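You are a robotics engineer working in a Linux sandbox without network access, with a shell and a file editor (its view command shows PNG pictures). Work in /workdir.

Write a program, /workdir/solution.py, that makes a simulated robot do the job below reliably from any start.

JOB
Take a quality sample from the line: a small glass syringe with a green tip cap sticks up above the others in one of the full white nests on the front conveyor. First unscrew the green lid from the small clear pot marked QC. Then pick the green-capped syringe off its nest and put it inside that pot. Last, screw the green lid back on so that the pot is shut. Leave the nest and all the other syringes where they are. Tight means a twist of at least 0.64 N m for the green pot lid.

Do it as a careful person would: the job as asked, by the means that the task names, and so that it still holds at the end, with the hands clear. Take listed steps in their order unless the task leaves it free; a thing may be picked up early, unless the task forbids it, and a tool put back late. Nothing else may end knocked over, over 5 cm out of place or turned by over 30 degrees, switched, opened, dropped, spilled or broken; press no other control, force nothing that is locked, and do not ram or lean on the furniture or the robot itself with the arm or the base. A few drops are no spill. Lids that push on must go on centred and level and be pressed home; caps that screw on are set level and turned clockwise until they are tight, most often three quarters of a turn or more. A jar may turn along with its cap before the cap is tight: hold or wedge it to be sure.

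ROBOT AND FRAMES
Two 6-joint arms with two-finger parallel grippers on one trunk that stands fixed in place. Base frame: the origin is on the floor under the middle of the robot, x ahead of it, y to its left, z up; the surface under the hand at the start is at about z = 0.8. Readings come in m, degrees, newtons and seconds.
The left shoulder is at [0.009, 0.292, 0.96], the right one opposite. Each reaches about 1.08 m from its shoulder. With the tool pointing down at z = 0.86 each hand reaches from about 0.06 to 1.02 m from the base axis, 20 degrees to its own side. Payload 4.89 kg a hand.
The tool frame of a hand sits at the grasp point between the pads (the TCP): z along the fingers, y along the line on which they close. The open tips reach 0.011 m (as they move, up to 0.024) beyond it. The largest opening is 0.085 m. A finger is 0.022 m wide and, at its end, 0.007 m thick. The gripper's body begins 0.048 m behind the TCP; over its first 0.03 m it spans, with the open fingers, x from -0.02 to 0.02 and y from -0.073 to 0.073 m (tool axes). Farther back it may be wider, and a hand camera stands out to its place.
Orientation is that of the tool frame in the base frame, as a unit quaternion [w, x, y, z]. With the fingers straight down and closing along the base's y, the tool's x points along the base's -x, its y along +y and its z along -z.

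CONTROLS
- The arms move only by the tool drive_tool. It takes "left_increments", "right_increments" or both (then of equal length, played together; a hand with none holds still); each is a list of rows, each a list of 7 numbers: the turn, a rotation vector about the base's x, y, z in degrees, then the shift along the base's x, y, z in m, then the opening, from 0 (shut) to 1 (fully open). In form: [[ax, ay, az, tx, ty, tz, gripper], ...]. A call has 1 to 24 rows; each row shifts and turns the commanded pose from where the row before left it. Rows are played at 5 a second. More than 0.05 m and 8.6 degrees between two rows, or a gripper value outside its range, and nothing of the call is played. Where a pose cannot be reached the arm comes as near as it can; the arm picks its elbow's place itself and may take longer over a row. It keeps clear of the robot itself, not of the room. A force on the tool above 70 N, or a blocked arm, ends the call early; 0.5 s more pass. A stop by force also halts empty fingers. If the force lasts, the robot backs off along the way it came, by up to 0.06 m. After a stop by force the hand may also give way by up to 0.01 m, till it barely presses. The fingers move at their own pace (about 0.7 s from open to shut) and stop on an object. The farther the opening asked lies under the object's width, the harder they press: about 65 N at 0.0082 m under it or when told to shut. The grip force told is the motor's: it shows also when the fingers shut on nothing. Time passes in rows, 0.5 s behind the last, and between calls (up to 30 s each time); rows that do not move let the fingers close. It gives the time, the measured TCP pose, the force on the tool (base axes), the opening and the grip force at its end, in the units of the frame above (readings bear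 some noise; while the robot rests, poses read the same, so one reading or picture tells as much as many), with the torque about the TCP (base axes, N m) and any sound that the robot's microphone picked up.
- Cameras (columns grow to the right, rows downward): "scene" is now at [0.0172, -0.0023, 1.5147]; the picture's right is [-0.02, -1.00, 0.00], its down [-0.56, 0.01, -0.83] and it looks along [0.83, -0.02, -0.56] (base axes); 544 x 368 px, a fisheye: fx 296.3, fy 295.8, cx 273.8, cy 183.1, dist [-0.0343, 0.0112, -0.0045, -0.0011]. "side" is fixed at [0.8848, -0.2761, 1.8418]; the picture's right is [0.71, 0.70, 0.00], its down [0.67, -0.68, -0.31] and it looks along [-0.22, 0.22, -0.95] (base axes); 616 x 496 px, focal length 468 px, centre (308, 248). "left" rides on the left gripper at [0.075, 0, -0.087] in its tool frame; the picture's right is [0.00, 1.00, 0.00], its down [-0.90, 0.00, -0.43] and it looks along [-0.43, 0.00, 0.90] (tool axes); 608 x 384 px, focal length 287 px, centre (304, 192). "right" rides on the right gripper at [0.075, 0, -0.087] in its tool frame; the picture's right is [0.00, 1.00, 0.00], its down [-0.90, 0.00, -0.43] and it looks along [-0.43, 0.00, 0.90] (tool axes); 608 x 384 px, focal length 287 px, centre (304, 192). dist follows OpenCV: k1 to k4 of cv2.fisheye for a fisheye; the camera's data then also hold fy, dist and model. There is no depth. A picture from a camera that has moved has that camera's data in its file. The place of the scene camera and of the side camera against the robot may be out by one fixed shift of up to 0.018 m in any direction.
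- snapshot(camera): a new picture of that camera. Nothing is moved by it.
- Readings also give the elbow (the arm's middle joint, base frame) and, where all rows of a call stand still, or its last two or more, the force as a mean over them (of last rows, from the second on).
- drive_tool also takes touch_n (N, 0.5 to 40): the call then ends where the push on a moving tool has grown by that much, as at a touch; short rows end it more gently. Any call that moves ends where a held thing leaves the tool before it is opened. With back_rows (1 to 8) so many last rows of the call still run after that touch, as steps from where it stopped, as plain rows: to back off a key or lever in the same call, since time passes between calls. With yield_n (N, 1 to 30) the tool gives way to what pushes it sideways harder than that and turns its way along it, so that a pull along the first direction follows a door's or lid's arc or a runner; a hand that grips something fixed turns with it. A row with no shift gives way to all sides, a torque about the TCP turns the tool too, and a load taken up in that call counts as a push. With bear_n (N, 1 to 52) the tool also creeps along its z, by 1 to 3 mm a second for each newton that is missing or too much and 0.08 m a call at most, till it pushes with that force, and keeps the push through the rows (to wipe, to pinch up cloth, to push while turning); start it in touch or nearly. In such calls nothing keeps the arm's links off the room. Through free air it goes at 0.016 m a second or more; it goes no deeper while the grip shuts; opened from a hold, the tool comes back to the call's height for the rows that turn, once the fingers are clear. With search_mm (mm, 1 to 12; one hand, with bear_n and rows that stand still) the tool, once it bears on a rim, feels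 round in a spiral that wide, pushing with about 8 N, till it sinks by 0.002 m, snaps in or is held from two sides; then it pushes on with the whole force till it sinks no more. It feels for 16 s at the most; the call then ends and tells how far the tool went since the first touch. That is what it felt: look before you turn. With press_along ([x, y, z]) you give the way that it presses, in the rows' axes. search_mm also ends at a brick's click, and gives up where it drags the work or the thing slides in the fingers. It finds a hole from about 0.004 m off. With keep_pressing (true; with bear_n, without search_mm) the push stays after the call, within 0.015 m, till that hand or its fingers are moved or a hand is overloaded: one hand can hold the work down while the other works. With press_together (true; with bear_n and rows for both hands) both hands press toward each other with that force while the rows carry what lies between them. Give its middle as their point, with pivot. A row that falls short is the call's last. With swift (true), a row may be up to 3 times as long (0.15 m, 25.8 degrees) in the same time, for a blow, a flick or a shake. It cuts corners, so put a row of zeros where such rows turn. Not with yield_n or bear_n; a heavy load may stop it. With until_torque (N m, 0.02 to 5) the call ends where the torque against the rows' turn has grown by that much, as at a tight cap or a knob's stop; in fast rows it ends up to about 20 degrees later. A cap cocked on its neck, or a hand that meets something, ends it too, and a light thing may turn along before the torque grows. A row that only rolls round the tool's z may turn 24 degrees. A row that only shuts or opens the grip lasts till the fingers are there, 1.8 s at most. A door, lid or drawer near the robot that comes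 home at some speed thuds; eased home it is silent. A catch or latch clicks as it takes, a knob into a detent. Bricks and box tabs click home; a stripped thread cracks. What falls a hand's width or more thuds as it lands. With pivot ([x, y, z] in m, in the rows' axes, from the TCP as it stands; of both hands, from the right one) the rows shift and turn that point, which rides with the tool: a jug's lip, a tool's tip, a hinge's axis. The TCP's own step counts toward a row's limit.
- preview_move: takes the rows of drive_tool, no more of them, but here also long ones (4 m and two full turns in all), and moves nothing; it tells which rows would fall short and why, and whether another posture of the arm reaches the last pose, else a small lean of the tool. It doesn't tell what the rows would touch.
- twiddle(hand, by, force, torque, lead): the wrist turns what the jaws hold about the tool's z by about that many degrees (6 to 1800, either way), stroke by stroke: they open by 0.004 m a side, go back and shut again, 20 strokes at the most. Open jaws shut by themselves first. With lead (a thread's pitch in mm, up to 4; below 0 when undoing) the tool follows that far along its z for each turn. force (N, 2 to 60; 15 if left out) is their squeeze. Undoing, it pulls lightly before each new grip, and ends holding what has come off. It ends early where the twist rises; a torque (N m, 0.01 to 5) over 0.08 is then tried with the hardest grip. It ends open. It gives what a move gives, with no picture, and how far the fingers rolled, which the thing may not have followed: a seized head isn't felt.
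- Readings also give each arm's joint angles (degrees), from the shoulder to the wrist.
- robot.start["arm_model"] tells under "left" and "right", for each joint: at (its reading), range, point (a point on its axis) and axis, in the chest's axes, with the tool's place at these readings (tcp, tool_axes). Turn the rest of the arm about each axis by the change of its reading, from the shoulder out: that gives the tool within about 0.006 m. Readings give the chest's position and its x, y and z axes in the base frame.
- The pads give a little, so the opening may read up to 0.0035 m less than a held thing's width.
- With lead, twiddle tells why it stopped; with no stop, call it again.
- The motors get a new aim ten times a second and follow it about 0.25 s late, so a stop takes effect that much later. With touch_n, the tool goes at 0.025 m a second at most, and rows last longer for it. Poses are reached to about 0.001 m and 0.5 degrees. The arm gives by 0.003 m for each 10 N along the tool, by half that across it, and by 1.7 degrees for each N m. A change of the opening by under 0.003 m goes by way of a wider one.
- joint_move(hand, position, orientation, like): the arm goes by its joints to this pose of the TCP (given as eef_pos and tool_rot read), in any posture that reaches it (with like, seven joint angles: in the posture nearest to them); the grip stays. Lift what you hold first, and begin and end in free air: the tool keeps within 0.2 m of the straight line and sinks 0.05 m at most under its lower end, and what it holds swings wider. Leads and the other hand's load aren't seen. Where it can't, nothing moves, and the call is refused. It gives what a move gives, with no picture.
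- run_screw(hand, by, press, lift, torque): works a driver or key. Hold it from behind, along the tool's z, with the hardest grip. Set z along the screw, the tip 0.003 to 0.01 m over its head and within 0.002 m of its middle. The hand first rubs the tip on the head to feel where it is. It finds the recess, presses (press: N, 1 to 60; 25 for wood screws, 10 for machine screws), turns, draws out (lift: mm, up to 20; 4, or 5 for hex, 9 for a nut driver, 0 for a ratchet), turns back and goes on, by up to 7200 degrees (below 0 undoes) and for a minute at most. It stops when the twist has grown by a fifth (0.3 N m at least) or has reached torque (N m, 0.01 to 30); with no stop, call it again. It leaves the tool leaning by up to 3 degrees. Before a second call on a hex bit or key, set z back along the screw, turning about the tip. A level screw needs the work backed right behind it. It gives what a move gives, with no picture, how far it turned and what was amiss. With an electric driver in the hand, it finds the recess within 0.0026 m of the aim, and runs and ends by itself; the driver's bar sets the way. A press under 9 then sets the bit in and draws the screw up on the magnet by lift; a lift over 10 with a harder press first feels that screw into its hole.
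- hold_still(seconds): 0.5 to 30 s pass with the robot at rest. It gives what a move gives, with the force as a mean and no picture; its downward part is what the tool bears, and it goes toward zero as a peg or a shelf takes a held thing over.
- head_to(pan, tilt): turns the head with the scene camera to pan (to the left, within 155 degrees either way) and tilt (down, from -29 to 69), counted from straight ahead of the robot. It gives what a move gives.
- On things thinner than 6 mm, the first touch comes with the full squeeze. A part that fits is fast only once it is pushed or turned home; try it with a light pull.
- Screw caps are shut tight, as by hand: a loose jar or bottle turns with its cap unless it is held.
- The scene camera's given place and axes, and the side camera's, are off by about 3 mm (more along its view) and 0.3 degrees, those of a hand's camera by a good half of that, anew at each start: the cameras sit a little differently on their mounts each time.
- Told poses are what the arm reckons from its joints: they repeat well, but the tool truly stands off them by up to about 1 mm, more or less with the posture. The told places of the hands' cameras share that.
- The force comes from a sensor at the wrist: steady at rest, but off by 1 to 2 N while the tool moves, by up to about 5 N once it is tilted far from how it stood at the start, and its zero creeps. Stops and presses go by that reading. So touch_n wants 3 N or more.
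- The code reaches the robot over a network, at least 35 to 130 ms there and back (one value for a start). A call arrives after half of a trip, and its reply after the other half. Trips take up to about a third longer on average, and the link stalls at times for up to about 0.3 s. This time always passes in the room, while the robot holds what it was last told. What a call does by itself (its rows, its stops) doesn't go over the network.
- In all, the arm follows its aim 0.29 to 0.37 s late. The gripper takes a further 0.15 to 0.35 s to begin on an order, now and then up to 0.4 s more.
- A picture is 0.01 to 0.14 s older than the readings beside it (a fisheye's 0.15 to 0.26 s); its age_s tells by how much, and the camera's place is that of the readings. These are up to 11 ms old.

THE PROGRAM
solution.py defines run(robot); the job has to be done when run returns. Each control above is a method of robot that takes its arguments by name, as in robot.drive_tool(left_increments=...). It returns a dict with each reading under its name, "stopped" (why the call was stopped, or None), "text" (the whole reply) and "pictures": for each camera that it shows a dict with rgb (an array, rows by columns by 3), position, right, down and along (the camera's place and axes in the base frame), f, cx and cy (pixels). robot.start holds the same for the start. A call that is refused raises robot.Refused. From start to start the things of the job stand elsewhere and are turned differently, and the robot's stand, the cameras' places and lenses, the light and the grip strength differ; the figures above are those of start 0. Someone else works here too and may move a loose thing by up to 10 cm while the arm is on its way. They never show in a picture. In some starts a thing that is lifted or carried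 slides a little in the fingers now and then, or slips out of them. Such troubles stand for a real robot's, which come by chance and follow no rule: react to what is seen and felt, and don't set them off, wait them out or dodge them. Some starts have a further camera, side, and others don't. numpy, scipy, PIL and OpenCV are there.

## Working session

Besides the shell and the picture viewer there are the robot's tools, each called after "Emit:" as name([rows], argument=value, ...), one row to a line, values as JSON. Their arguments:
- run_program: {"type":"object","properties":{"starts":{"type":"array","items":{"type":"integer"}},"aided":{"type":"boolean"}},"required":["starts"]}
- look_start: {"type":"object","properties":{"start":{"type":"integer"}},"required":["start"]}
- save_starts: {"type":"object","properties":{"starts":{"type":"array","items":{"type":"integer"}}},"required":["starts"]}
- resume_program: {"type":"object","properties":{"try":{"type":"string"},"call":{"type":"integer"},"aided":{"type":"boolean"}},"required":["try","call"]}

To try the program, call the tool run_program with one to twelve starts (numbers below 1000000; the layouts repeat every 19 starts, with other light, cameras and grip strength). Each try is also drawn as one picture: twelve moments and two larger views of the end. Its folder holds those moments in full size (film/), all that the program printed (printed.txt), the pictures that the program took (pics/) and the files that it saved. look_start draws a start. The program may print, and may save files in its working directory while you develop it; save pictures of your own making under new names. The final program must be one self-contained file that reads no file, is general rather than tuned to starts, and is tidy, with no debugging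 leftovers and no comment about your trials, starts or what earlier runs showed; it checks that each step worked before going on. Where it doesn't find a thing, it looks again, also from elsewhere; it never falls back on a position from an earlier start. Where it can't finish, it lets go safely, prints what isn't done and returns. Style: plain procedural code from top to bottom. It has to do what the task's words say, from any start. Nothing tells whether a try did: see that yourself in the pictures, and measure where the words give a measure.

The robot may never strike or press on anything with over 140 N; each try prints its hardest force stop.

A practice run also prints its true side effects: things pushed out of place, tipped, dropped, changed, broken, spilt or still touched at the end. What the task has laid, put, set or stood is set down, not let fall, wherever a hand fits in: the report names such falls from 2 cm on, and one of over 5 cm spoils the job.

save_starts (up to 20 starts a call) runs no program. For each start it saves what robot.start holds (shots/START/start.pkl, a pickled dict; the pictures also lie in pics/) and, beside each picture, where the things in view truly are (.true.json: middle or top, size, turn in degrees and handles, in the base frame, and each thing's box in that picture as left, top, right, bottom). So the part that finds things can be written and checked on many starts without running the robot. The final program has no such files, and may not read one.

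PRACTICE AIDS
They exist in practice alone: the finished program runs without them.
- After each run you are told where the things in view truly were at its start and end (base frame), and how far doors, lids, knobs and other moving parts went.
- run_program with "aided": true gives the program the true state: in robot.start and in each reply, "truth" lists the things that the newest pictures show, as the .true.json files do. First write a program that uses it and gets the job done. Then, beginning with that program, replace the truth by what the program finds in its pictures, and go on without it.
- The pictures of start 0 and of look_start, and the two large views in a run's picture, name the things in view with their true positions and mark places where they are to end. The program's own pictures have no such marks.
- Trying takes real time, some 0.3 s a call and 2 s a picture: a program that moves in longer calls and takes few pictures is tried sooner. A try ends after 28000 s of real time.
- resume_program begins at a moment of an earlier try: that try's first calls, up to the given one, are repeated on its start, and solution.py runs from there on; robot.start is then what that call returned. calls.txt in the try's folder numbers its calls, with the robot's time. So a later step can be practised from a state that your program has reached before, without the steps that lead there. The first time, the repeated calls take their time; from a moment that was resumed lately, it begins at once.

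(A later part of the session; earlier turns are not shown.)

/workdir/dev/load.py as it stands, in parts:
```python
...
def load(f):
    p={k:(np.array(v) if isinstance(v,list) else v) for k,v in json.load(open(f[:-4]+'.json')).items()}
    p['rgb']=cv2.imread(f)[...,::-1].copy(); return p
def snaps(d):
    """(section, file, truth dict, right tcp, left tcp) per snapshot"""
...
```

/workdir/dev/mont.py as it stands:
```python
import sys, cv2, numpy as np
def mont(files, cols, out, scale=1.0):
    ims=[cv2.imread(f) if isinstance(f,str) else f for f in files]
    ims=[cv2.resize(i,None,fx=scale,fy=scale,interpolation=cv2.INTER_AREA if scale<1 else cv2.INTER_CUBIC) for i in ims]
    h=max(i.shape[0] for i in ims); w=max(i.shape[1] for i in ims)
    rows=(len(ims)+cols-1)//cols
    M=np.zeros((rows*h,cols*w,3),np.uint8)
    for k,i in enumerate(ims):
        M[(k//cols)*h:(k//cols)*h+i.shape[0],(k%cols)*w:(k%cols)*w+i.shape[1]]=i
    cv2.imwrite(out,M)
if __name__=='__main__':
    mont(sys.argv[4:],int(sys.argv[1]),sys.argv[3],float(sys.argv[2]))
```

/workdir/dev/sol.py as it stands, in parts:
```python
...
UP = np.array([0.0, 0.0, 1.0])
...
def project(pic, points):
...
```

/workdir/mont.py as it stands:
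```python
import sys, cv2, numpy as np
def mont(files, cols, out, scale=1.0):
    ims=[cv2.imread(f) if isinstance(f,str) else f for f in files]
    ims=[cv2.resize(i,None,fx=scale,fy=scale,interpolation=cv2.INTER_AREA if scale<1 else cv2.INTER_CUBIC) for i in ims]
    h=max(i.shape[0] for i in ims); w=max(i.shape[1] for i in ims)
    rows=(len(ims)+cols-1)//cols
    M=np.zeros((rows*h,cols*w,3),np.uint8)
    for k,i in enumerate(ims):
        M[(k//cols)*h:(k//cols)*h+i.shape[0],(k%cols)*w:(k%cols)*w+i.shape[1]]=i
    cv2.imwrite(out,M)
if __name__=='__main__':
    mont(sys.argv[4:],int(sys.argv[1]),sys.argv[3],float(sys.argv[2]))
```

```bash
cd /workdir && cat dev/sol.py
```

```text
"""Take a quality sample: open the QC pot, put the green-capped syringe in, screw the pot shut.

The left hand holds the pot on the bench from the side. The right hand works from above.
Lengths are in metres and angles in degrees, in the base frame.
"""
import cv2
import numpy as np
from scipy.optimize import least_squares
from scipy.spatial.transform import Rotation

UP = np.array([0.0, 0.0, 1.0])
BENCH = 0.8
BENCH_MIDDLE = np.array([0.55, 0.0, BENCH])
ASIDE = np.array([0.55, -0.33, 1.14])   # where the right hand is out of the way
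HIGH = 1.1                              # a height at which the right hand passes over everything
CLEARANCE = 0.03                        # kept under a carried thing

LID_RADIUS = 0.0254
LID_EDGE_RADIUS = 0.025                 # at its rounded edges
LID_HEIGHT = 0.0152
RIM_HEIGHT = 0.083                      # of the open pot
SHUT_HEIGHT = 0.0865                    # of the pot with its lid screwed home
THREAD = 0.0035                         # a loose lid sits this much higher
PITCH = 0.0038
MOUTH_RADIUS = 0.015                    # well inside the green collar
TIGHT = 0.64                            # N m

CAP_RADIUS = 0.0046
CAP_LENGTH = 0.021
CAP_TO_FLANGE = 0.052

FULL_OPENING = 0.085
LID_OPENING = 0.066
FINGERTIPS = 0.0243                     # beyond the TCP, with the fingers nearly shut
CAMERA = np.array([0.075, 0.0, -0.087])
LID_GRIP = 0.008                        # the TCP is this far over the top of a held lid
STROKE = 90                             # the turn for which the left hand leaves room
HOLD_LEAN = -70

now = {}                                # the latest readings, and what each hand was last told


# Readings and geometry

def note(reply):
    now.update(reply)
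    return reply


def tcp(hand):
    return np.array(now[hand + "_eef_pos"], float)


def attitude(hand):
    return Rotation.from_quat(np.roll(now[hand + "_tool_rot"], -1))


def width(hand):
    return now[hand + "_gripper_width"]


def has_pot():
    return now["left_opening"] == 0 and 0.054 < width("left") < 0.064


def has_lid():
    return now["right_opening"] == 0 and 0.045 < width("right") < 0.054


def has_syringe():
    return now["right_opening"] == 0 and 0.005 < width("right") < 0.02


def tool(yaw, lean=0.0):
    """Fingers down, turned by yaw about the vertical, then swung by lean toward that heading."""
    return Rotation.from_euler("ZY", [yaw, 180 - lean], degrees=True)


def note_angles(hand, about):
    """Keep the hand's yaw, counted within half a turn of about, and its lean."""
    x, y, z = attitude(hand).as_matrix().T
    yaw, lean = np.degrees([np.arctan2(-y[0], y[1]), np.arctan2(-x[2], -z[2])])
    now[hand + "_angles"] = np.array([about + (yaw - about + 180) % 360 - 180, lean])


def heading(yaw):
    return np.array([np.cos(np.radians(yaw)), np.sin(np.radians(yaw)), 0.0])


def shoulder(hand):
    return np.array(now["arm_model"][hand]["point"][0])


def bearing(origin, place):
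    return np.degrees(np.arctan2(place[1] - origin[1], place[0] - origin[0]))


def at(place, z):
    return np.array([place[0], place[1], z])


def apart(a, b):
    return np.hypot(a[0] - b[0], a[1] - b[1])


def circle(centre, radius):
    return centre + radius * np.array([heading(yaw) for yaw in range(0, 360, 5)])


# Moving

def drive(robot, hand, steps, **options):
    """Play steps of turn and shift with the opening last asked for. Gives why they stopped, if they did."""
    rows = [[*map(float, step), float(now[hand + "_opening"] / FULL_OPENING)] for step in steps]
    for i in range(0, len(rows), 24):
        reply = note(robot.drive_tool(**{hand + "_increments": rows[i:i + 24]}, **options))
        note_angles(hand, now[hand + "_angles"][0])
        if reply["stopped"]:
            return reply["stopped"]
    return None


def move(robot, hand, place, yaw=None, lean=None, step=0.035, **options):
    """Move in a straight line toward a pose."""
    old = now[hand + "_angles"]
    new = np.array([old[0] if yaw is None else yaw, old[1] if lean is None else lean], float)
    shift = place - tcp(hand)
    count = int(max(np.linalg.norm(shift) / step, np.linalg.norm(new - old) / 7)) + 1
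    turns = [attitude(hand)] + [tool(*(old + (new - old) * (i + 1) / count)) for i in range(count)]
    steps = [[*(b * a.inv()).as_rotvec(degrees=True), *shift / count] for a, b in zip(turns, turns[1:])]
    return drive(robot, hand, steps, **options)


def go(robot, hand, place, yaw=None, lean=None, step=0.035):
    """Move to a pose that has to be reached. A move cut short by the loss of a load is taken up again."""
    for _ in range(3):
        held = width(hand)
        stop = move(robot, hand, place, yaw, lean, step)
        if np.linalg.norm(tcp(hand) - place) < 0.003:
            return
        if stop and width(hand) > held - 0.004:
            break
    raise RuntimeError(f"the {hand} hand did not get to {np.round(place, 3)}: {stop or 'out of reach'}")


def feel(robot, place, step=0.001):
    """Move the right hand slowly toward a place. Tells whether something stopped it."""
    return bool(move(robot, "right", place, step=step, touch_n=4))


def go_over(robot, place, yaw, lean=0):
    """Take the right hand up first and then across to a pose in free air."""
    if tcp("right")[2] < place[2] - 0.05:
        go(robot, "right", at(tcp("right"), place[2]))
    go(robot, "right", place, yaw, lean)


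def grip(robot, hand, opening):
    now[hand + "_opening"] = min(opening, FULL_OPENING)
    drive(robot, hand, np.zeros((3, 6)))


def rest(robot):
    note(robot.hold_still(seconds=0.6))


def screw(robot, angle, step, **options):
    """Turn the right hand about the vertical, following the thread."""
    count = int(np.ceil(abs(angle) / step))
    return drive(robot, "right", [[0, 0, angle / count, 0, 0, PITCH * angle / count / 360]] * count, **options)


# Cameras

def look(robot, camera):
    pic = dict(note(robot.snapshot(camera=camera))["pictures"][camera])
    if camera == "right":
        pic["position"] = pic["position"] + attitude("right").apply(now["camera_shift"])
    return pic


def survey(robot, place):
    """A picture of the bench round a place, from the right hand high over it."""
    go_over(robot, at(place, HIGH) + [0, -0.03, 0], 90)
    return look(robot, "right")


def project(pic, points):
    d = np.asarray(points, float) - pic["position"]
    x, y, z = d @ pic["right"], d @ pic["down"], d @ pic["along"]
    if pic.get("model") == "fisheye":
        r = np.maximum(np.hypot(x, y), 1e-9)
        angle = np.arctan2(r, z)
        scale = angle * np.polyval([*pic["dist"][::-1], 1], angle ** 2) / r
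    else:
        scale = 1 / np.maximum(z, 1e-3)
    return np.stack([pic["cx"] + pic["f"] * x * scale, pic["cy"] + pic.get("fy", pic["f"]) * y * scale], -1) - 0.5


def ray(pic, pixel):
    x = (pixel[0] + 0.5 - pic["cx"]) / pic["f"]
    y = (pixel[1] + 0.5 - pic["cy"]) / pic.get("fy", pic["f"])
    z = 1.0
    if pic.get("model") == "fisheye":
        angle = r = max(np.hypot(x, y), 1e-9)
        for _ in range(8):
            angle = r / np.polyval([*pic["dist"][::-1], 1], angle ** 2)
        z = r / np.tan(angle)
    d = x * pic["right"] + y * pic["down"] + z * pic["along"]
    return d / np.linalg.norm(d)


def at_height(pic, pixel, z):
    d = ray(pic, pixel)
    return pic["position"] + d * (z - pic["position"][2]) / min(d[2], -1e-3)


def pixel_size(pic, place):
    return np.linalg.norm(place - pic["position"]) / pic["f"]


# Finding things in pictures

def greenness(pic):
    """How far green exceeds red and blue once the colour cast is taken out, and where it clearly does."""
    rgb = pic["rgb"].astype(np.float32)
    grey = rgb[::4, ::4].reshape(-1, 3)
    grey = grey[(grey.min(1) > 50) & (grey.max(1) < 245) & (grey.min(1) > 0.7 * grey.max(1))]
    if len(grey) > 100:
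        rgb /= np.median(grey / grey.mean(1, keepdims=True), axis=0)
    red, green, blue = cv2.split(cv2.GaussianBlur(rgb, (0, 0), 0.8))
    excess = green - np.maximum(red, blue)
    return excess, ((excess > 0.11 * (green + 25)) & (excess > 9)).astype(np.uint8)


def green_blobs(pic):
    excess, mask = greenness(pic)
    count, labels, stats, middles = cv2.connectedComponentsWithStats(mask)
    return [{"pic": pic, "excess": excess, "mask": (labels == i).astype(np.uint8), "middle": middles[i],
             "area": stats[i, 4]} for i in range(1, count) if stats[i, 4] >= 12]


def lid_outline(blob, place):
    """The edge of a blob that has the size of a lid at that place, less the pot's thin green rings."""
    size = pixel_size(blob["pic"], place)
    if not 0.4 < blob["area"] * size ** 2 / (np.pi * LID_RADIUS ** 2) < 4:
        return None
    x, y, w, h = cv2.boundingRect(blob["mask"])
    x0, y0 = max(x - 5, 0), max(y - 5, 0)
    excess, mask = (blob[name][y0:y + h + 5, x0:x + w + 5] for name in ("excess", "mask"))
    level = excess / np.maximum(cv2.dilate(excess, np.ones((5, 5))), 8) * cv2.dilate(mask, np.ones((3, 3)))
    fine = (cv2.resize(level, None, fx=3, fy=3) > 0.45).astype(np.uint8)
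    thin = int(3 * 0.007 / size) | 1
    fine = cv2.morphologyEx(fine, cv2.MORPH_CLOSE, np.ones((5, 5)))
    fine = cv2.morphologyEx(fine, cv2.MORPH_OPEN, cv2.getStructuringElement(cv2.MORPH_ELLIPSE, (thin, thin)))
    found = cv2.findContours(fine, cv2.RETR_EXTERNAL, cv2.CHAIN_APPROX_NONE)[0]
    return (max(found, key=cv2.contourArea)[:, 0] - 1) / 3 + [x0, y0] if found else None


def extents(pixels):
    """How far a set of pixels reaches in each direction."""
    return (pixels @ circle(0, 1)[::2, :2].T).max(0)


def ring_extents(pic, centre):
    return extents(project(pic, circle(centre, LID_RADIUS)))


def fit_lid(blob, z):
    """The middle of the top of a level lid, near the height z, that has this blob's outline."""
    pic = blob["pic"]
    guess = at(at_height(pic, blob["middle"], z - LID_HEIGHT / 2), z)
    edge = lid_outline(blob, guess)
    if edge is None:
        return None
    seen = extents(edge)
    upper = ring_extents(pic, guess) >= ring_extents(pic, guess - LID_HEIGHT * UP)
    top = least_squares(lambda top: np.r_[(seen - ring_extents(pic, top))[upper], (top[2] - z) / 0.01],
                        guess, loss="soft_l1", f_scale=0.7, x_scale=1e-3).x
    whole = np.maximum(ring_extents(pic, top), ring_extents(pic, top - LID_HEIGHT * UP))
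    off = np.abs(seen - whole) * pixel_size(pic, top)
    return top if off[upper].mean() < 0.001 and off.max() < 0.008 and abs(top[2] - z) < 0.025 else None


def find_lid(pic, near, within):
    """The top of the green lid, if it shows at about the height of near and within that distance of it."""
    tops = [fit_lid(blob, near[2]) for blob in green_blobs(pic)]
    tops = [top for top in tops if top is not None and apart(top, near) < within]
    return min(tops, key=lambda top: apart(top, near), default=None)


def lid_in_hand(pic):
    """The top of the lid in the right hand, from its near and far edge: the pads mirror its sides."""
    grasp = tcp("right") - LID_GRIP * UP
    ways = attitude("right").apply([[1, 0, 0], [0, 0, 1]])

    def misfit(slide, edge):
        ring = circle(grasp + slide @ ways, LID_EDGE_RADIUS)
        rows = project(pic, np.r_[ring, ring - LID_HEIGHT * UP])[:, 1]
        return rows.min() - edge[:, 1].min(), rows.max() - edge[:, 1].max()

    for blob in green_blobs(pic):
        edge = lid_outline(blob, grasp)
        if edge is not None:
            slide = least_squares(misfit, [0.0, 0.0], x_scale=1e-3, args=(edge,)).x
            if np.linalg.norm(slide) < 0.02:
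                return grasp + slide @ ways
    return None


def cap_sized(blob, place):
    return 0.2 < blob["area"] * pixel_size(blob["pic"], place) ** 2 / (2 * CAP_RADIUS * CAP_LENGTH) < 2.6


def find_caps(one, two):
    """The places where two pictures agree on something green of the size of a tip cap."""
    found = []
    others = green_blobs(two)
    for a in green_blobs(one):
        for b in others:
            u, v = ray(one, a["middle"]), ray(two, b["middle"])
            s, t = np.linalg.lstsq(np.c_[u, -v], two["position"] - one["position"], rcond=None)[0]
            p, q = one["position"] + s * u, two["position"] + t * v
            if min(s, t) > 0.05 and np.linalg.norm(p - q) < 0.005 and cap_sized(a, p) and cap_sized(b, q):
                found.append((p + q) / 2)
    return found


def cap_near(pic, place, within):
    """Where one picture shows a tip cap that is expected at a place."""
    found = []
    for blob in green_blobs(pic):
        seen = pic["position"] + ray(pic, blob["middle"]) * np.linalg.norm(place - pic["position"])
        if cap_sized(blob, seen) and np.linalg.norm(seen - place) < within:
            found.append(seen)
    return min(found, key=lambda seen: np.linalg.norm(seen - place), default=None)


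def room_round(pic, centre):
    """Places on the bench round a centre, and how far each is from the nearest thing or edge."""
    dx, dy = np.meshgrid(np.arange(-0.2, 0.2, 0.002), np.arange(-0.18, 0.18, 0.002))
    places = centre + np.stack([dx, dy, 0 * dx], -1)
    plan = cv2.remap(cv2.GaussianBlur(pic["rgb"].astype(np.float32), (0, 0), 1.5),
                     project(pic, places).astype(np.float32), None, cv2.INTER_LINEAR)
    edges = (cv2.morphologyEx(plan, cv2.MORPH_GRADIENT, np.ones((3, 3))) / (plan + 30)).max(2) > 0.09
    room = 0.002 * cv2.distanceTransform((~edges & (plan.min(2) > 50)).astype(np.uint8), cv2.DIST_L2, 5)
    return places.reshape(-1, 3), room.ravel()


# Looking round

def search_lid(robot, z):
    """Look for the green lid at about the height z: with the head, then from the right hand."""
    go_over(robot, ASIDE, 0)
    for pan, tilt in ((0, 48), (20, 55), (-20, 55), (0, 35)):
        note(robot.head_to(pan=pan, tilt=tilt))
        top = find_lid(look(robot, "scene"), at(BENCH_MIDDLE, z), 0.42)
        if top is not None:
            return at(top, z)
    for shift in ((0, -0.2, 0), (0.12, -0.03, 0), (-0.08, -0.08, 0)):
        top = find_lid(survey(robot, BENCH_MIDDLE + shift), at(BENCH_MIDDLE, z), 0.42)
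        if top is not None:
            go_over(robot, ASIDE, 0)
            return at(top, z)
    raise RuntimeError("the green lid is not to be seen")


def search_cap(robot):
    """Look for the green tip cap over the conveyor, from one place after another."""
    pics = []
    for place, yaw in (((0.76, -0.2, 1.12), 20), ((0.76, -0.04, 1.12), 10), ((0.72, 0.1, 1.14), 10),
                       ((0.82, -0.28, 1.14), 30)):
        go_over(robot, np.array(place), yaw, 20)
        pics.append(look(robot, "right"))
        for earlier in pics[:-1]:
            for cap in find_caps(earlier, pics[-1]):
                if cap[2] > BENCH + 0.1 and 0.7 < cap[0] < 1.2 and abs(cap[1]) < 0.45:
                    return cap
    raise RuntimeError("the green-capped syringe is not to be seen")


def free_spot(robot, pot):
    """A bare place on the bench to the right of the pot."""
    wanted = at(pot["top"] + [0.01, -0.17, 0], pot["bench"])
    places, room = room_round(survey(robot, wanted), wanted)
    dx, dy, _ = (places - wanted).T
    best = np.argmax(np.minimum(room, 0.08) - 0.2 * np.hypot(dx, dy) - (dx < -0.01) - (dx > 0.1) - (dy > 0.06))
    if room[best] < 0.035:
        raise RuntimeError("there is no free place on the bench")
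    return places[best]


def green_in_mouth(robot, pot, height=0.22):
    """Look straight down into the pot. Gives the share of its mouth that is green."""
    rim = at(pot["top"], pot["bench"] + RIM_HEIGHT)
    go_over(robot, rim + height * UP - tool(pot["yaw"], -10).apply(CAMERA), pot["yaw"], -10)
    pic = look(robot, "right")
    excess, mask = greenness(pic)
    mouth = cv2.fillConvexPoly(np.zeros_like(mask), np.int32(project(pic, circle(rim, MOUTH_RADIUS)).round()), 1)
    return np.mean(excess[mouth > 0] > 5.5)


# Opening the pot

def hold_pot(robot):
    """Close in on the pot with the left hand, looking again after each stretch, and grip it."""
    top = search_lid(robot, BENCH + SHUT_HEIGHT)
    for attempt in range(5):
        yaw = bearing(shoulder("left"), top) + 165
        back = heading(yaw)
        if attempt == 0:
            note(robot.joint_move(hand="left", position=(top + 0.17 * back + 0.13 * UP).tolist(),
                                  orientation=np.roll(tool(yaw, HOLD_LEAN).as_quat(), 1).tolist(),
                                  like=[15, 0, 0, 125, 20, -55, -10]))
            note_angles("left", yaw)
        else:
            go(robot, "left", top + 0.17 * back + 0.07 * UP, yaw)
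        for gap, height in ((0.15, 0.04), (0.10, -0.04), (0.06, -0.048), (0.007, -0.048)):
            go(robot, "left", top + gap * back + height * UP, step=0.02)
            old, top = top, find_lid(look(robot, "left"), top, 0.2)
            if top is None or apart(top, old) > max(0.006, gap / 4):
                break
        else:
            grip(robot, "left", 0)
            top = find_lid(look(robot, "left"), top, 0.02)
            if top is not None and has_pot():
                return {"top": top, "shut": top, "yaw": yaw, "bench": top[2] - SHUT_HEIGHT}
            grip(robot, "left", FULL_OPENING)
        go(robot, "left", tcp("left") + max(0.06 - gap, 0) * back)
        go(robot, "left", at(tcp("left"), old[2] + 0.07))
        if top is None:
            go(robot, "left", old + 0.2 * back + 0.1 * UP)
            top = search_lid(robot, old[2])
    raise RuntimeError("the left hand could not take hold of the pot")


def grip_lid_on_pot(robot, pot, yaw, rise=0.0):
    go(robot, "right", pot["top"] + (LID_GRIP + rise) * UP, yaw)
    grip(robot, "right", 0)
    if not has_lid() or not has_pot():
        raise RuntimeError("the hands do not have hold of both the pot and its lid")


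def gauge_pot(robot, pot):
    """Feel the lid's top and sides with the right hand, and correct that hand's camera by them."""
    for height in (0.04, 0.07, 0.11):
        go_over(robot, pot["top"] + 0.16 * UP, pot["yaw"])
        go(robot, "right", pot["top"] + height * UP)
        seen = find_lid(look(robot, "right"), pot["top"], 0.015)
        if seen is not None:
            break
    else:
        raise RuntimeError("the right hand's camera does not see the lid on the pot")
    grip(robot, "right", 0.015)
    if not feel(robot, seen + 0.012 * UP):
        raise RuntimeError("the lid is not felt where it is seen")
    pot["top"] = at(seen, tcp("right")[2] - FINGERTIPS)
    pot["bench"] = pot["top"][2] - SHUT_HEIGHT
    go(robot, "right", pot["top"] + 0.03 * UP)
    grip(robot, "right", LID_OPENING)
    for yaw in (pot["yaw"] + STROKE / 2, pot["yaw"] - STROKE / 2):
        go(robot, "right", pot["top"] + LID_GRIP * UP, yaw)
        rest(robot)
        free, across = np.array(now["right_force"]), heading(yaw + 90)
        grip_lid_on_pot(robot, pot, yaw)
        for _ in range(5):
            rest(robot)
            push = (now["right_force"] - free) @ across
            if abs(push) < 0.8:
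                break
            drive(robot, "right", [[0, 0, 0, *np.clip(push * 0.0003, -0.003, 0.003) * across]])
        pot["top"] = pot["top"] + ((tcp("right") - pot["top"]) @ across) * across
        grip(robot, "right", LID_OPENING)
    now["camera_shift"] = tool(pot["yaw"]).inv().apply(pot["top"] - seen)


def unscrew(robot, pot):
    """Turn the lid stroke by stroke until it comes away at a light pull."""
    for stroke in range(9):
        grip_lid_on_pot(robot, pot, pot["yaw"] - STROKE / 2, min(stroke * PITCH * STROKE / 360, THREAD))
        screw(robot, STROKE, 4 if stroke == 0 else 7.5)
        if stroke >= 2:
            held_fast = feel(robot, tcp("right") + 0.02 * UP)
            if not held_fast or not has_lid():
                return
        grip(robot, "right", LID_OPENING)
    raise RuntimeError("the lid does not come off")


def lift_clear(robot, pot):
    """Raise the right hand until a lid in it would pass over the pots."""
    go(robot, "right", at(tcp("right"), max(tcp("right")[2], pot["top"][2] + CLEARANCE + LID_HEIGHT + LID_GRIP)),
       step=0.02)


def set_down(robot, pot):
    """Set what the right hand holds on the free spot; if that is taken by now, on another."""
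    for _ in range(3):
        lift_clear(robot, pot)
        go(robot, "right", at(pot["spot"], tcp("right")[2]), 90, step=0.025)
        if not has_lid() and not has_syringe():
            return
        low = at(pot["spot"], pot["bench"] + (LID_HEIGHT + LID_GRIP if has_lid() else 0.075))
        if not feel(robot, low + 0.012 * UP, step=0.005):
            feel(robot, at(low, pot["bench"] + 0.01))
            grip(robot, "right", width("right") + 0.015)
            return
        pot["spot"] = free_spot(robot, pot)
    raise RuntimeError("there is no free place on the bench")


def put_lid_aside(robot, pot):
    """Lay the lid on the bench and see that the pot is open; a lid that still covers it is taken off."""
    for _ in range(3):
        if has_lid():
            set_down(robot, pot)
        if green_in_mouth(robot, pot) < 0.4:
            return
        now["right_opening"] = FULL_OPENING
        go(robot, "right", pot["top"] + 0.12 * UP, pot["yaw"] - STROKE / 2, 0)
        if feel(robot, pot["top"] + (LID_GRIP + THREAD) * UP, step=0.005):
            raise RuntimeError("the lid lies askew on the pot")
        unscrew(robot, pot)
    raise RuntimeError("the lid stays on the pot")


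# The syringe

def pick_syringe(robot):
    """Take the syringe by its flange and lift it. Gives the place of its cap in the tool frame."""
    for _ in range(4):
        now["right_opening"] = FULL_OPENING
        cap = search_cap(robot)
        yaw, lean = bearing(shoulder("right"), cap) - 5, 30
        along, across = tool(yaw, lean).apply([[0, 0, 1], [0, 1, 0]])
        pics = []
        for side in (-1, 1):
            go(robot, "right", cap + CAP_TO_FLANGE * UP - 0.07 * along + 0.05 * side * across, yaw, lean)
            pics.append(look(robot, "right"))
        cap = next((near for near in find_caps(*pics) if np.linalg.norm(near - cap) < 0.02), None)
        if cap is None:
            continue
        flange = cap + CAP_TO_FLANGE * UP
        now["right_opening"] = 0.04
        for gap in (0.05, 0.012):
            go(robot, "right", flange - gap * along, step=0.015)
            if cap_near(look(robot, "right"), cap, 0.004) is None:
                break
        else:
            grip(robot, "right", 0)
            if has_syringe():
                in_hand = attitude("right").inv().apply(cap - tcp("right"))
                go(robot, "right", tcp("right") + CLEARANCE * UP, step=0.01)
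                return in_hand
            grip(robot, "right", 0.04)
        go(robot, "right", flange - 0.09 * along)
    raise RuntimeError("the syringe could not be picked up")


def lower_into_pot(robot, pot, in_hand):
    """Lower the syringe, cap first, through the mouth until the fingers touch the rim, and let it go."""
    rim = at(pot["top"], pot["bench"] + RIM_HEIGHT)
    lean = np.degrees(np.arctan2(in_hand[0], in_hand[2])) - 10
    to_cap, to_tips = tool(pot["yaw"], lean).apply([in_hand, [0, 0, 0.02]])
    over = at(rim - to_cap, tcp("right")[2])
    for _ in range(3):
        go(robot, "right", over, pot["yaw"], lean, step=0.025)
        if not has_syringe():
            return
        cap = cap_near(look(robot, "right"), tcp("right") + to_cap, 0.03)
        if cap is None:
            over = over + 0.02 * UP
            continue
        at_mouth = tcp("right") + rim - cap
        go(robot, "right", at_mouth + 0.03 * UP, step=0.015)
        if not feel(robot, at_mouth, step=0.003) and not feel(robot, rim - to_tips + 0.012 * UP, step=0.003):
            feel(robot, rim - to_tips - 0.006 * UP)
            drive(robot, "right", [[0, 0, 0, 0, 0, 0.001]])
            grip(robot, "right", width("right") + 0.007)
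            return
        go(robot, "right", at(tcp("right"), over[2]))
    raise RuntimeError("the syringe does not go through the pot's mouth")


def put_syringe_in(robot, pot):
    for _ in range(3):
        lower_into_pot(robot, pot, pick_syringe(robot))
        if any(green_in_mouth(robot, pot, height) > 0.015 for height in (0.22, 0.26)):
            return
    raise RuntimeError("the syringe is not seen in the pot")


# Shutting the pot

def roomiest_yaw(pic, top):
    """The yaw at which the fingers have most room on both sides of a lid on the bench."""
    places, room = room_round(pic, top - LID_HEIGHT * UP)

    def merit(yaw):
        fingers = [top + 0.065 * heading(yaw + side) for side in (-90, 90)]
        least = min(room[np.linalg.norm(places - finger, axis=1).argmin()] for finger in fingers)
        return min(least, 0.027) - 2e-5 * abs(yaw - 90)

    return max(range(0, 180, 15), key=merit)


def pick_lid(robot, pot):
    """Find the lid on the bench, wherever it is by now, and grip it."""
    z = pot["bench"] + LID_HEIGHT
    top = at(pot["spot"], z)
    for _ in range(6):
        now["right_opening"] = FULL_OPENING
        pic = survey(robot, top)
        seen = find_lid(pic, at(top, z), 0.3)
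        if seen is None or apart(seen, top) > 0.04:
            top = search_lid(robot, z) if seen is None else seen
            continue
        go(robot, "right", seen + 0.2 * UP, roomiest_yaw(pic, seen))
        if feel(robot, seen + 0.04 * UP, step=0.007):
            continue
        seen = find_lid(look(robot, "right"), seen, 0.01)
        if seen is None:
            continue
        top = at(seen, max(seen[2], z))
        now["right_opening"] = LID_OPENING
        go(robot, "right", top + 0.03 * UP, step=0.003)
        if not feel(robot, top + LID_GRIP * UP, step=0.003):
            grip(robot, "right", 0)
            if has_lid():
                return
            grip(robot, "right", LID_OPENING)
    raise RuntimeError("the lid could not be picked up")


def seat_lid(robot, pot):
    """Set the lid on the neck and let go of it. Tells whether it sits there level."""
    seat = pot["top"] + THREAD * UP
    lift_clear(robot, pot)
    go(robot, "right", at(seat, tcp("right")[2]), pot["yaw"] + STROKE / 2, step=0.025)
    held = lid_in_hand(look(robot, "right")) if has_lid() else None
    if held is None:
        return False
    seated = tcp("right") + seat - held
    go(robot, "right", seated + 0.018 * UP, step=0.008)
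    feel(robot, seated - 0.005 * UP)
    if has_lid() and tcp("right")[2] > seated[2] + 0.004:
        drive(robot, "right", np.zeros((3, 6)), bear_n=8, search_mm=5)
    if not has_lid() or tcp("right")[2] > seated[2] + 0.004:
        return False
    grip(robot, "right", LID_OPENING)
    seen = find_lid(look(robot, "left"), pot["shut"] + THREAD * UP, 0.005)
    return seen is not None and seen[2] < pot["shut"][2] + THREAD + 0.002


def screw_tight(robot, pot):
    """Turn the lid clockwise until it is snug, then by small steps until the twist is well over tight."""
    for stroke in range(8):
        grip_lid_on_pot(robot, pot, pot["yaw"] + STROKE / 2, max(THREAD - stroke * PITCH * STROKE / 360, 0.001))
        free, twist = now["right_ft_torque"][2], 0.0
        if screw(robot, -STROKE, 4, until_torque=0.3):
            for _ in range(12):
                if twist > 1.5 * TIGHT or now["right_angles"][0] < pot["yaw"] - STROKE / 2:
                    break
                screw(robot, -2.5, 1.5)
                rest(robot)
                twist = max(twist, now["right_ft_torque"][2] - free)
        grip(robot, "right", LID_OPENING)
        if twist > 1.2 * TIGHT:
            return twist
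    raise RuntimeError("the lid does not get tight")


def shut_pot(robot, pot):
    """Put the lid on and screw it down until it is tight and as low as it was at first."""
    for _ in range(4):
        pick_lid(robot, pot)
        if seat_lid(robot, pot):
            twist = screw_tight(robot, pot)
            go(robot, "right", at(tcp("right"), HIGH))
            seen = find_lid(look(robot, "left"), pot["shut"], 0.008)
            if seen is not None and seen[2] < pot["shut"][2] + THREAD / 2:
                return twist
        put_lid_aside(robot, pot)
    raise RuntimeError("the lid does not go on straight")


# The job

def let_go(robot, pot):
    """Set down anything that is still carried, open both hands and take them clear."""
    if (has_lid() or has_syringe()) and "spot" in pot and not feel(robot, tcp("right") + 0.09 * UP, step=0.002):
        set_down(robot, pot)
    if now["right_opening"] == 0:
        grip(robot, "right", width("right") + 0.015)
    move(robot, "right", at(tcp("right"), HIGH))
    grip(robot, "left", FULL_OPENING)
    move(robot, "left", tcp("left") - attitude("left").apply([0, 0, 0.12]), step=0.02)


def run(robot):
    now.clear()
    note(robot.start)
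    now.update(left_opening=FULL_OPENING, right_opening=FULL_OPENING, camera_shift=np.zeros(3))
    note_angles("left", 0)
    note_angles("right", 0)
    pot = {}
    to_do = ["unscrewing the lid", "putting the syringe in the pot", "screwing the lid back on"]
    try:
        pot = hold_pot(robot)
        pot["spot"] = free_spot(robot, pot)
        gauge_pot(robot, pot)
        unscrew(robot, pot)
        put_lid_aside(robot, pot)
        to_do.pop(0)
        put_syringe_in(robot, pot)
        to_do.pop(0)
        twist = shut_pot(robot, pot)
        print(f"The syringe is in the QC pot and the lid is screwed on with {twist:.2f} N m.")
    except (RuntimeError, robot.Refused) as why:
        print(f"Not done: {', '.join(to_do)} ({why}).")
    try:
        let_go(robot, pot)
    except (RuntimeError, robot.Refused) as why:
        print(f"Not done: taking the hands clear ({why}).")
```

```bash
cd /workdir && cat dev/build.sh dev/wrap.py dev/trace.txt; ls runs | tail -30; ls runs/014_start30 runs/014_start30/pics
```

```text
#!/bin/bash
cd /workdir
{ cat dev/sol.py; [ -n "$1" ] && cat $1; python3 - <<'P'
import re
names=re.findall(r'^def (\w+)\((\w*)',open('dev/sol.py').read(),re.M)
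print('TRACE =',[n for n,a in names if (a=='robot' and n not in 'drive move go go_over feel grip rest screw look survey run lift_clear grip_lid_on_pot'.split()) or n in 'find_lid caps_in cap_near'.split()+open('dev/trace.txt').read().split()])
P
cat dev/wrap.py; } > solution.py; python3 -c "import solution"


# ---- practice logging wrapper
import functools, traceback
np.set_printoptions(precision=4, suppress=True, linewidth=250)
_log = []
def _short(v):
    if isinstance(v, dict): return {k: _short(x) for k, x in v.items() if k in ('top', 'yaw', 'shut', 'bench', 'cap', 'axis', 'spot')}
    if isinstance(v, (list, tuple)): return [_short(x) for x in v]
    if isinstance(v, np.ndarray): return v.round(4).tolist() if v.size < 10 else v.shape
    if isinstance(v, (float, np.floating)): return round(float(v), 4)
    if isinstance(v, _Proxy): return ''
    return v
class _Proxy:
    def __init__(s, r): s._r = r; s.start = r.start; s.Refused = r.Refused; s.n = 0; s.last = {}; s.ev = []
    def __getattr__(s, name):
        f = getattr(s._r, name)
        def g(**kw):
            s.n += 1
            r = f(**kw)
            if name == 'preview_move':
                _log.append(f'{s.n} preview {r["text"]}'); return r
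            h = 'left' if 'left_increments' in kw or kw.get('hand') == 'left' else 'right'
            extra = [l for l in r['text'].split('\n') if not l.startswith(('left_', 'right_', 'chest', 'head', 't:', 'right joints', 'left joints', 'taken'))]
            if name == 'snapshot':
                _log.append(f'{s.n} snap {kw["camera"]}')
                for t in r.get('truth') or []:
                    if t['name'] in ('quality sample pot', 'green pot lid', 'green capped syringe', 'reject pot', 'steel tray'):
                        v = (t['centre'], t.get('yaw'), t.get('tilt'))
                        if s.last.get(t['name']) != v: _log.append(f'      TRUE {t["name"]} {v}')
                        s.last[t['name']] = v
            else:
                x, y, z = Rotation.from_quat(np.roll(r[h + '_tool_rot'], -1)).as_matrix().T
                _log.append(f"{s.n} t{r['t']} {name[:5]} {h[0]} {r[h+'_eef_pos']} y{np.degrees(np.arctan2(-y[0], y[1])):.1f} l{np.degrees(np.arctan2(-x[2], -z[2])):.1f} F{r[h+'_force']} Tz{r[h+'_ft_torque'][2]} w{r[h+'_gripper_width']} g{r[h+'_grasp_force']} {[e[:110] for e in extra] or ''}")
                s.ev += [f'{s.n}:{e[:130]}' for e in extra if 'as was asked' not in e and 'amount asked' not in e and 'held still' not in e]
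            return r
        return g
def _traced(f):
    @functools.wraps(f)
    def g(*a, **k):
        step = bool(a) and isinstance(a[0], _Proxy)
        if step: _log.append(f'>>> {f.__name__} {_short(a[1:])}')
        r = f(*a, **k)
        _log.append(f'   <<< {f.__name__} = {_short(r)}' + (f' shift {now["camera_shift"]}' if f.__name__ == 'gauge_pot' else ''))
        return r
    return g
for _n in TRACE:
    if _n in globals(): globals()[_n] = _traced(globals()[_n])
_run = globals().get('_test', run)
def run(robot):
    p = _Proxy(robot)
    try:
        _run(p)
    except Exception:
        print(traceback.format_exc()[-900:])
    print('EVENTS', p.ev)
    open('log.txt', 'w').write('\n'.join(_log) + '\n')
lid_in_hand find_caps roomiest_yaw
011_start15
011_start16
011_start17
011_start18
011_start19
011_start20
011_start21
011_start22
011_start23
011_start24
011_start25
012_start10
013_start23
013_start26
013_start27
013_start28
013_start29
013_start7
014_start30
014_start31
014_start32
014_start33
014_start34
014_start35
014_start36
014_start37
014_start38
014_start39
014_start40
014_start7
runs/014_start30:
calls.txt
film
film.png
log.txt
pics
printed.txt
solution.py

runs/014_start30/pics:
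000_left.json
000_left.png
000_right.json
000_right.png
000_scene.json
000_scene.png
000_side.json
000_side.png
003_scene.json
003_scene.png
006_left.json
006_left.png
009_left.json
009_left.png
011_left.json
011_left.png
013_left.json
013_left.png
016_left.json
016_left.png
018_right.json
018_right.png
022_right.json
022_right.png
086_right.json
086_right.png
090_right.json
090_right.png
092_right.json
092_right.png
094_right.json
094_right.png
096_right.json
096_right.png
098_right.json
098_right.png
101_right.json
101_right.png
106_right.json
106_right.png
116_right.json
116_right.png
118_right.json
118_right.png
122_right.json
122_right.png
124_right.json
124_right.png
126_right.json
126_right.png
129_right.json
129_right.png
```

```bash
cd /workdir && sed -n '/>>> put_syringe_in/,$p' runs/014_start30/log.txt | cut -c1-220 | head -60; python3 mont.py 2 1.3 v/a.png runs/014_start30/pics/{086,106,116,118}_right.png; cat dev/e3.py dev/load.py
```

```text
>>> put_syringe_in [{'top': [0.5416, 0.0843, 0.8863], 'shut': [0.5437, 0.0839, 0.8832], 'yaw': 130.8689, 'bench': 0.7998, 'spot': [0.5537, -0.0861, 0.7967]}]
>>> pick_syringe []
>>> search_cap []
69 t121.9 drive r [0.5035, 0.1294, 1.1197] y130.9 l-10.1 F[-0.3, -1.6, 0.9] Tz0.03 w0.0853 g0.1 
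70 t126.0 drive r [0.7603, -0.2015, 1.1204] y20.0 l20.0 F[-1.3, -1.2, 0.2] Tz0.05 w0.0853 g0.0 
71 snap right
72 t127.6 drive r [0.7596, -0.0386, 1.12] y9.8 l19.9 F[-0.5, -1.9, 0.4] Tz0.11 w0.0853 g0.0 
73 snap right
      TRUE quality sample pot ([0.541, 0.085, 0.842], -91.0, 0)
   <<< find_caps = [[0.8765, -0.085, 0.9259]]
   <<< search_cap = [0.8765, -0.085, 0.9259]
74 t129.3 drive r [0.8585, -0.1442, 1.0387] y17.7 l29.8 F[-1.1, -1.9, -0.6] Tz0.13 w0.0853 g0.1 
75 snap right
      TRUE quality sample pot ([0.541, 0.084, 0.842], -91.0, 0)
76 t130.7 drive r [0.8277, -0.0473, 1.0377] y17.0 l30.2 F[-0.9, -2.5, -0.8] Tz0.18 w0.0853 g0.1 
77 snap right
      TRUE quality sample pot ([0.541, 0.085, 0.842], -91.0, 0)
   <<< find_caps = [[0.8782, -0.0846, 0.9251]]
78 t132.2 drive r [0.8548, -0.0921, 1.0211] y17.2 l30.2 F[-1.1, -2.3, -0.3] Tz0.16 w0.0399 g0.2 
79 snap right
      TRUE quality sample pot ([0.541, 0.084, 0.842], -91.0, 0)
   <<< cap_near = [0.8782, -0.0849, 0.925]
80 t133.5 drive r [0.8718, -0.0856, 0.9869] y17.2 l30.2 F[-1.2, -2.7, -0.9] Tz0.17 w0.0399 g0.0 
81 snap right
   <<< cap_near = [0.8785, -0.0847, 0.9254]
82 t135.4 drive r [0.8718, -0.0856, 0.9869] y17.2 l30.2 F[-1.2, -2.2, -0.5] Tz0.16 w0.0164 g62.7 
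83 t136.6 drive r [0.8725, -0.0866, 1.0169] y17.2 l30.2 F[-1.1, -2.6, -1.0] Tz0.15 w0.0164 g62.4 
   <<< pick_syringe = [0.0256, -0.0009, 0.0566]
>>> lower_into_pot [{'top': [0.5416, 0.0843, 0.8863], 'shut': [0.5437, 0.0839, 0.8832], 'yaw': 130.8689, 'bench': 0.7998, 'spot': [0.5537, -0.0861, 0.7967]}, [0.0256, -0.0009, 0.0566]]
84 t140.7 drive r [0.5339, 0.0925, 1.0173] y131.0 l14.2 F[0.9, 0.6, -0.9] Tz0.03 w0.016 g62.5 
85 snap right
      TRUE green capped syringe ([0.538, 0.088, 0.979], 26.0, 16)
   <<< cap_near = [0.5403, 0.0849, 0.9566]
86 t142.0 drive r [0.5349, 0.0921, 0.9735] y130.9 l14.0 F[0.2, 0.7, -0.7] Tz0.03 w0.016 g63.0 
87 t144.8 drive r [0.5352, 0.0922, 0.9435] y130.9 l14.0 F[0.2, 0.6, -0.5] Tz0.03 w0.016 g62.8 
88 t147.7 drive r [0.5445, 0.08, 0.9143] y130.9 l14.2 F[-1.3, 2.0, -0.6] Tz0.03 w0.016 g62.3 
89 t151.3 drive r [0.5453, 0.0794, 0.9026] y130.8 l14.0 F[0.0, 0.8, 0.5] Tz0.04 w0.016 g63.1 ['stopped in row 15 (right hand): the force on the tool changed by as much as was asked; the commanded pose now ']
90 t152.1 drive r [0.5452, 0.0794, 0.9036] y130.8 l14.0 F[0.7, 1.2, -0.9] Tz0.05 w0.016 g62.4 
91 t154.3 drive r [0.5451, 0.0797, 0.9033] y130.8 l14.1 F[0.1, 1.9, -0.9] Tz0.04 w0.0239 g0.1 
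   <<< lower_into_pot = None
>>> green_in_mouth [{'top': [0.5416, 0.0843, 0.8863], 'shut': [0.5437, 0.0839, 0.8832], 'yaw': 130.8689, 'bench': 0.7998, 'spot': [0.5537, -0.0861, 0.7967]}, 0.22]
92 t155.6 drive r [0.5449, 0.0794, 1.0042] y130.8 l14.1 F[-0.2, 0.5, -0.9] Tz0.01 w0.0235 g0.0 
93 t157.2 drive r [0.5031, 0.1291, 1.0047] y130.8 l-10.0 F[0.3, -1.2, 1.1] Tz0.03 w0.0235 g0.1 
94 snap right
      TRUE quality sample pot ([0.541, 0.085, 0.842], -91.0, 0)
      TRUE green capped syringe ([0.536, 0.085, 0.836], 25.0, 13)
   <<< green_in_mouth = 0.0086
>>> green_in_mouth [{'top': [0.5416, 0.0843, 0.8863], 'shut': [0.5437, 0.0839, 0.8832], 'yaw': 130.8689, 'bench': 0.7998, 'spot': [0.5537, -0.0861, 0.7967]}, 0.26]
95 t158.3 drive r [0.5032, 0.1287, 1.0435] y130.8 l-9.9 F[-0.3, -1.6, 0.4] Tz0.01 w0.0235 g0.0 
96 snap right
      TRUE quality sample pot ([0.541, 0.084, 0.842], -91.0, 0)
      TRUE green capped syringe ([0.537, 0.085, 0.836], 26.0, 13)
   <<< green_in_mouth = 0.0
>>> pick_syringe []
>>> search_cap []
97 t160.2 drive r [0.5036, 0.1285, 1.1198] y131.1 l-9.9 F[-0.1, -1.4, 0.5] Tz0.01 w0.0853 g0.0 
98 t164.2 drive r [0.7604, -0.1999, 1.1204] y19.8 l20.1 F[-1.2, -1.1, -0.3] Tz0.04 w0.0853 g0.1 
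99 snap right
100 t166.1 drive r [0.7597, -0.0394, 1.1196] y10.1 l19.8 F[-1.0, -2.0, 0.0] Tz0.09 w0.0853 g0.1 
101 snap right
from load import *
import mont
T=[]
for d in sorted(glob.glob('/workdir/runs/013_start*')):
    S=[s for s in snaps(d) if s[0]=='green_in_mouth']
    for sec,f,t,pos in S[1:]:
        pic=load(f); u,v=project(pic,at(t['pot'],0.883)).astype(int)
        T.append(pic['rgb'][v-45:v+45,u-45:u+45,::-1])
mont.mont(T,4,'/workdir/v/a.png',3.0)
import json,cv2,numpy as np,sys,glob,re
sys.path.insert(0,'/workdir/dev')
import sol
from sol import *
np.set_printoptions(precision=4,suppress=True,linewidth=200)
def load(f):
    p={k:(np.array(v) if isinstance(v,list) else v) for k,v in json.load(open(f[:-4]+'.json')).items()}
    p['rgb']=cv2.imread(f)[...,::-1].copy(); return p
def snaps(d):
    """(section, file, truth dict, right tcp, left tcp) per snapshot"""
    files=[f for f in sorted(glob.glob(d+'/pics/*.png')) if '/000_' not in f]
    out=[];sec='';truth={};pos={}
    for l in open(d+'/log.txt'):
        if l.startswith('>>>'): sec=l.split()[1]
        m=re.match(r'\d+ t\S+ \S+ (.) \[(.*?)\] y(\S+) l(\S+)',l)
        if m: pos[m[1]]=(np.array(eval(m[2])),float(m[3]),float(m[4]))
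        if re.match(r'\d+ snap',l):
            truth=dict(truth); out.append((sec,files[len(out)],truth,dict(pos)))
        m=re.search(r'TRUE (.*?) \(\[(.*?)\], (.*?), (.*?)\)',l)
        if m: truth[m[1].split()[-1] if 'reject' not in m[1] else 'red']=np.array(eval(m[2]))
    return out
```

View /workdir/v/a.png

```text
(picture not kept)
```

```bash
cd /workdir/dev && cat > e5.py <<'E'
from load import *
sys.path.insert(0,'/workdir')
import mont
T=[]
def patch(pic,rim):
    dx,dy=np.meshgrid(np.arange(-0.015,0.0151,0.001),np.arange(-0.015,0.0151,0.001))
    P=project(pic,rim+np.stack([dx,dy,0*dx],-1)).astype(np.float32)
    g=cv2.GaussianBlur(pic['rgb'].astype(np.float32).mean(2),(0,0),0.8)
    return cv2.remap(g,P,None,cv2.INTER_LINEAR)[np.hypot(dx,dy)<0.015]
for d in sorted(glob.glob('/workdir/runs/01[34]_start*')):
    txt=open(d+'/log.txt').read()
    m=re.search(r">>> green_in_mouth \[\{'top': (\[.*?\])",txt)
    if not m: continue
    rim=np.array(eval(m[1]))-0.0035*UP
    S=[s for s in snaps(d) if s[0]=='green_in_mouth']
    out=[];ps=[]
    for sec,f,t,pos in S[:2]:
        pic=load(f); u,v=project(pic,rim).astype(int)
        T.append(pic['rgb'][v-45:v+45,u-45:u+45,::-1])
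        p=patch(pic,rim); p/=np.median(p); ps.append(p)
        out.append((round(float(np.mean(abs(p-1)>0.15)),3),round(float(np.ptp(np.percentile(p,[1,99]))),2)))
    print(d[-11:],out, np.mean(abs(ps[0]-ps[1])>0.15).round(3))
mont.mont(T,8,'/workdir/v/a.png',2.0)
E
python3 e5.py
```

```text
013_start23 [(0.0, 0.13), (0.684, 0.88)] 0.714
013_start26 [(0.0, 0.13), (0.535, 0.82)] 0.382
013_start27 [(0.0, 0.17), (0.253, 0.67)] 0.197
013_start28 [(0.0, 0.14), (0.185, 0.76)] 0.182
013_start29 [(0.0, 0.18), (0.213, 0.76)] 0.209
/013_start7 [(0.266, 0.5), (0.438, 0.84)] 0.209
014_start30 [(0.0, 0.14), (0.149, 0.64)] 0.152
014_start31 [(0.037, 0.48), (0.644, 0.91)] 0.622
014_start32 [(0.0, 0.16), (0.187, 0.74)] 0.23
014_start34 [(0.0, 0.16), (0.737, 0.85)] 0.76
014_start35 [(0.0, 0.16), (0.594, 0.78)] 0.409
014_start36 [(0.0, 0.16), (0.365, 0.81)] 0.285
014_start37 [(0.0, 0.17), (0.574, 1.03)] 0.589
014_start38 [(0.389, 0.53), (0.34, 0.78)] 0.236
014_start39 [(0.0, 0.17), (0.486, 0.93)] 0.432
014_start40 [(0.0, 0.15), (0.3, 0.7)] 0.318
/014_start7 [(0.0, 0.16), (0.545, 0.86)] 0.539
```

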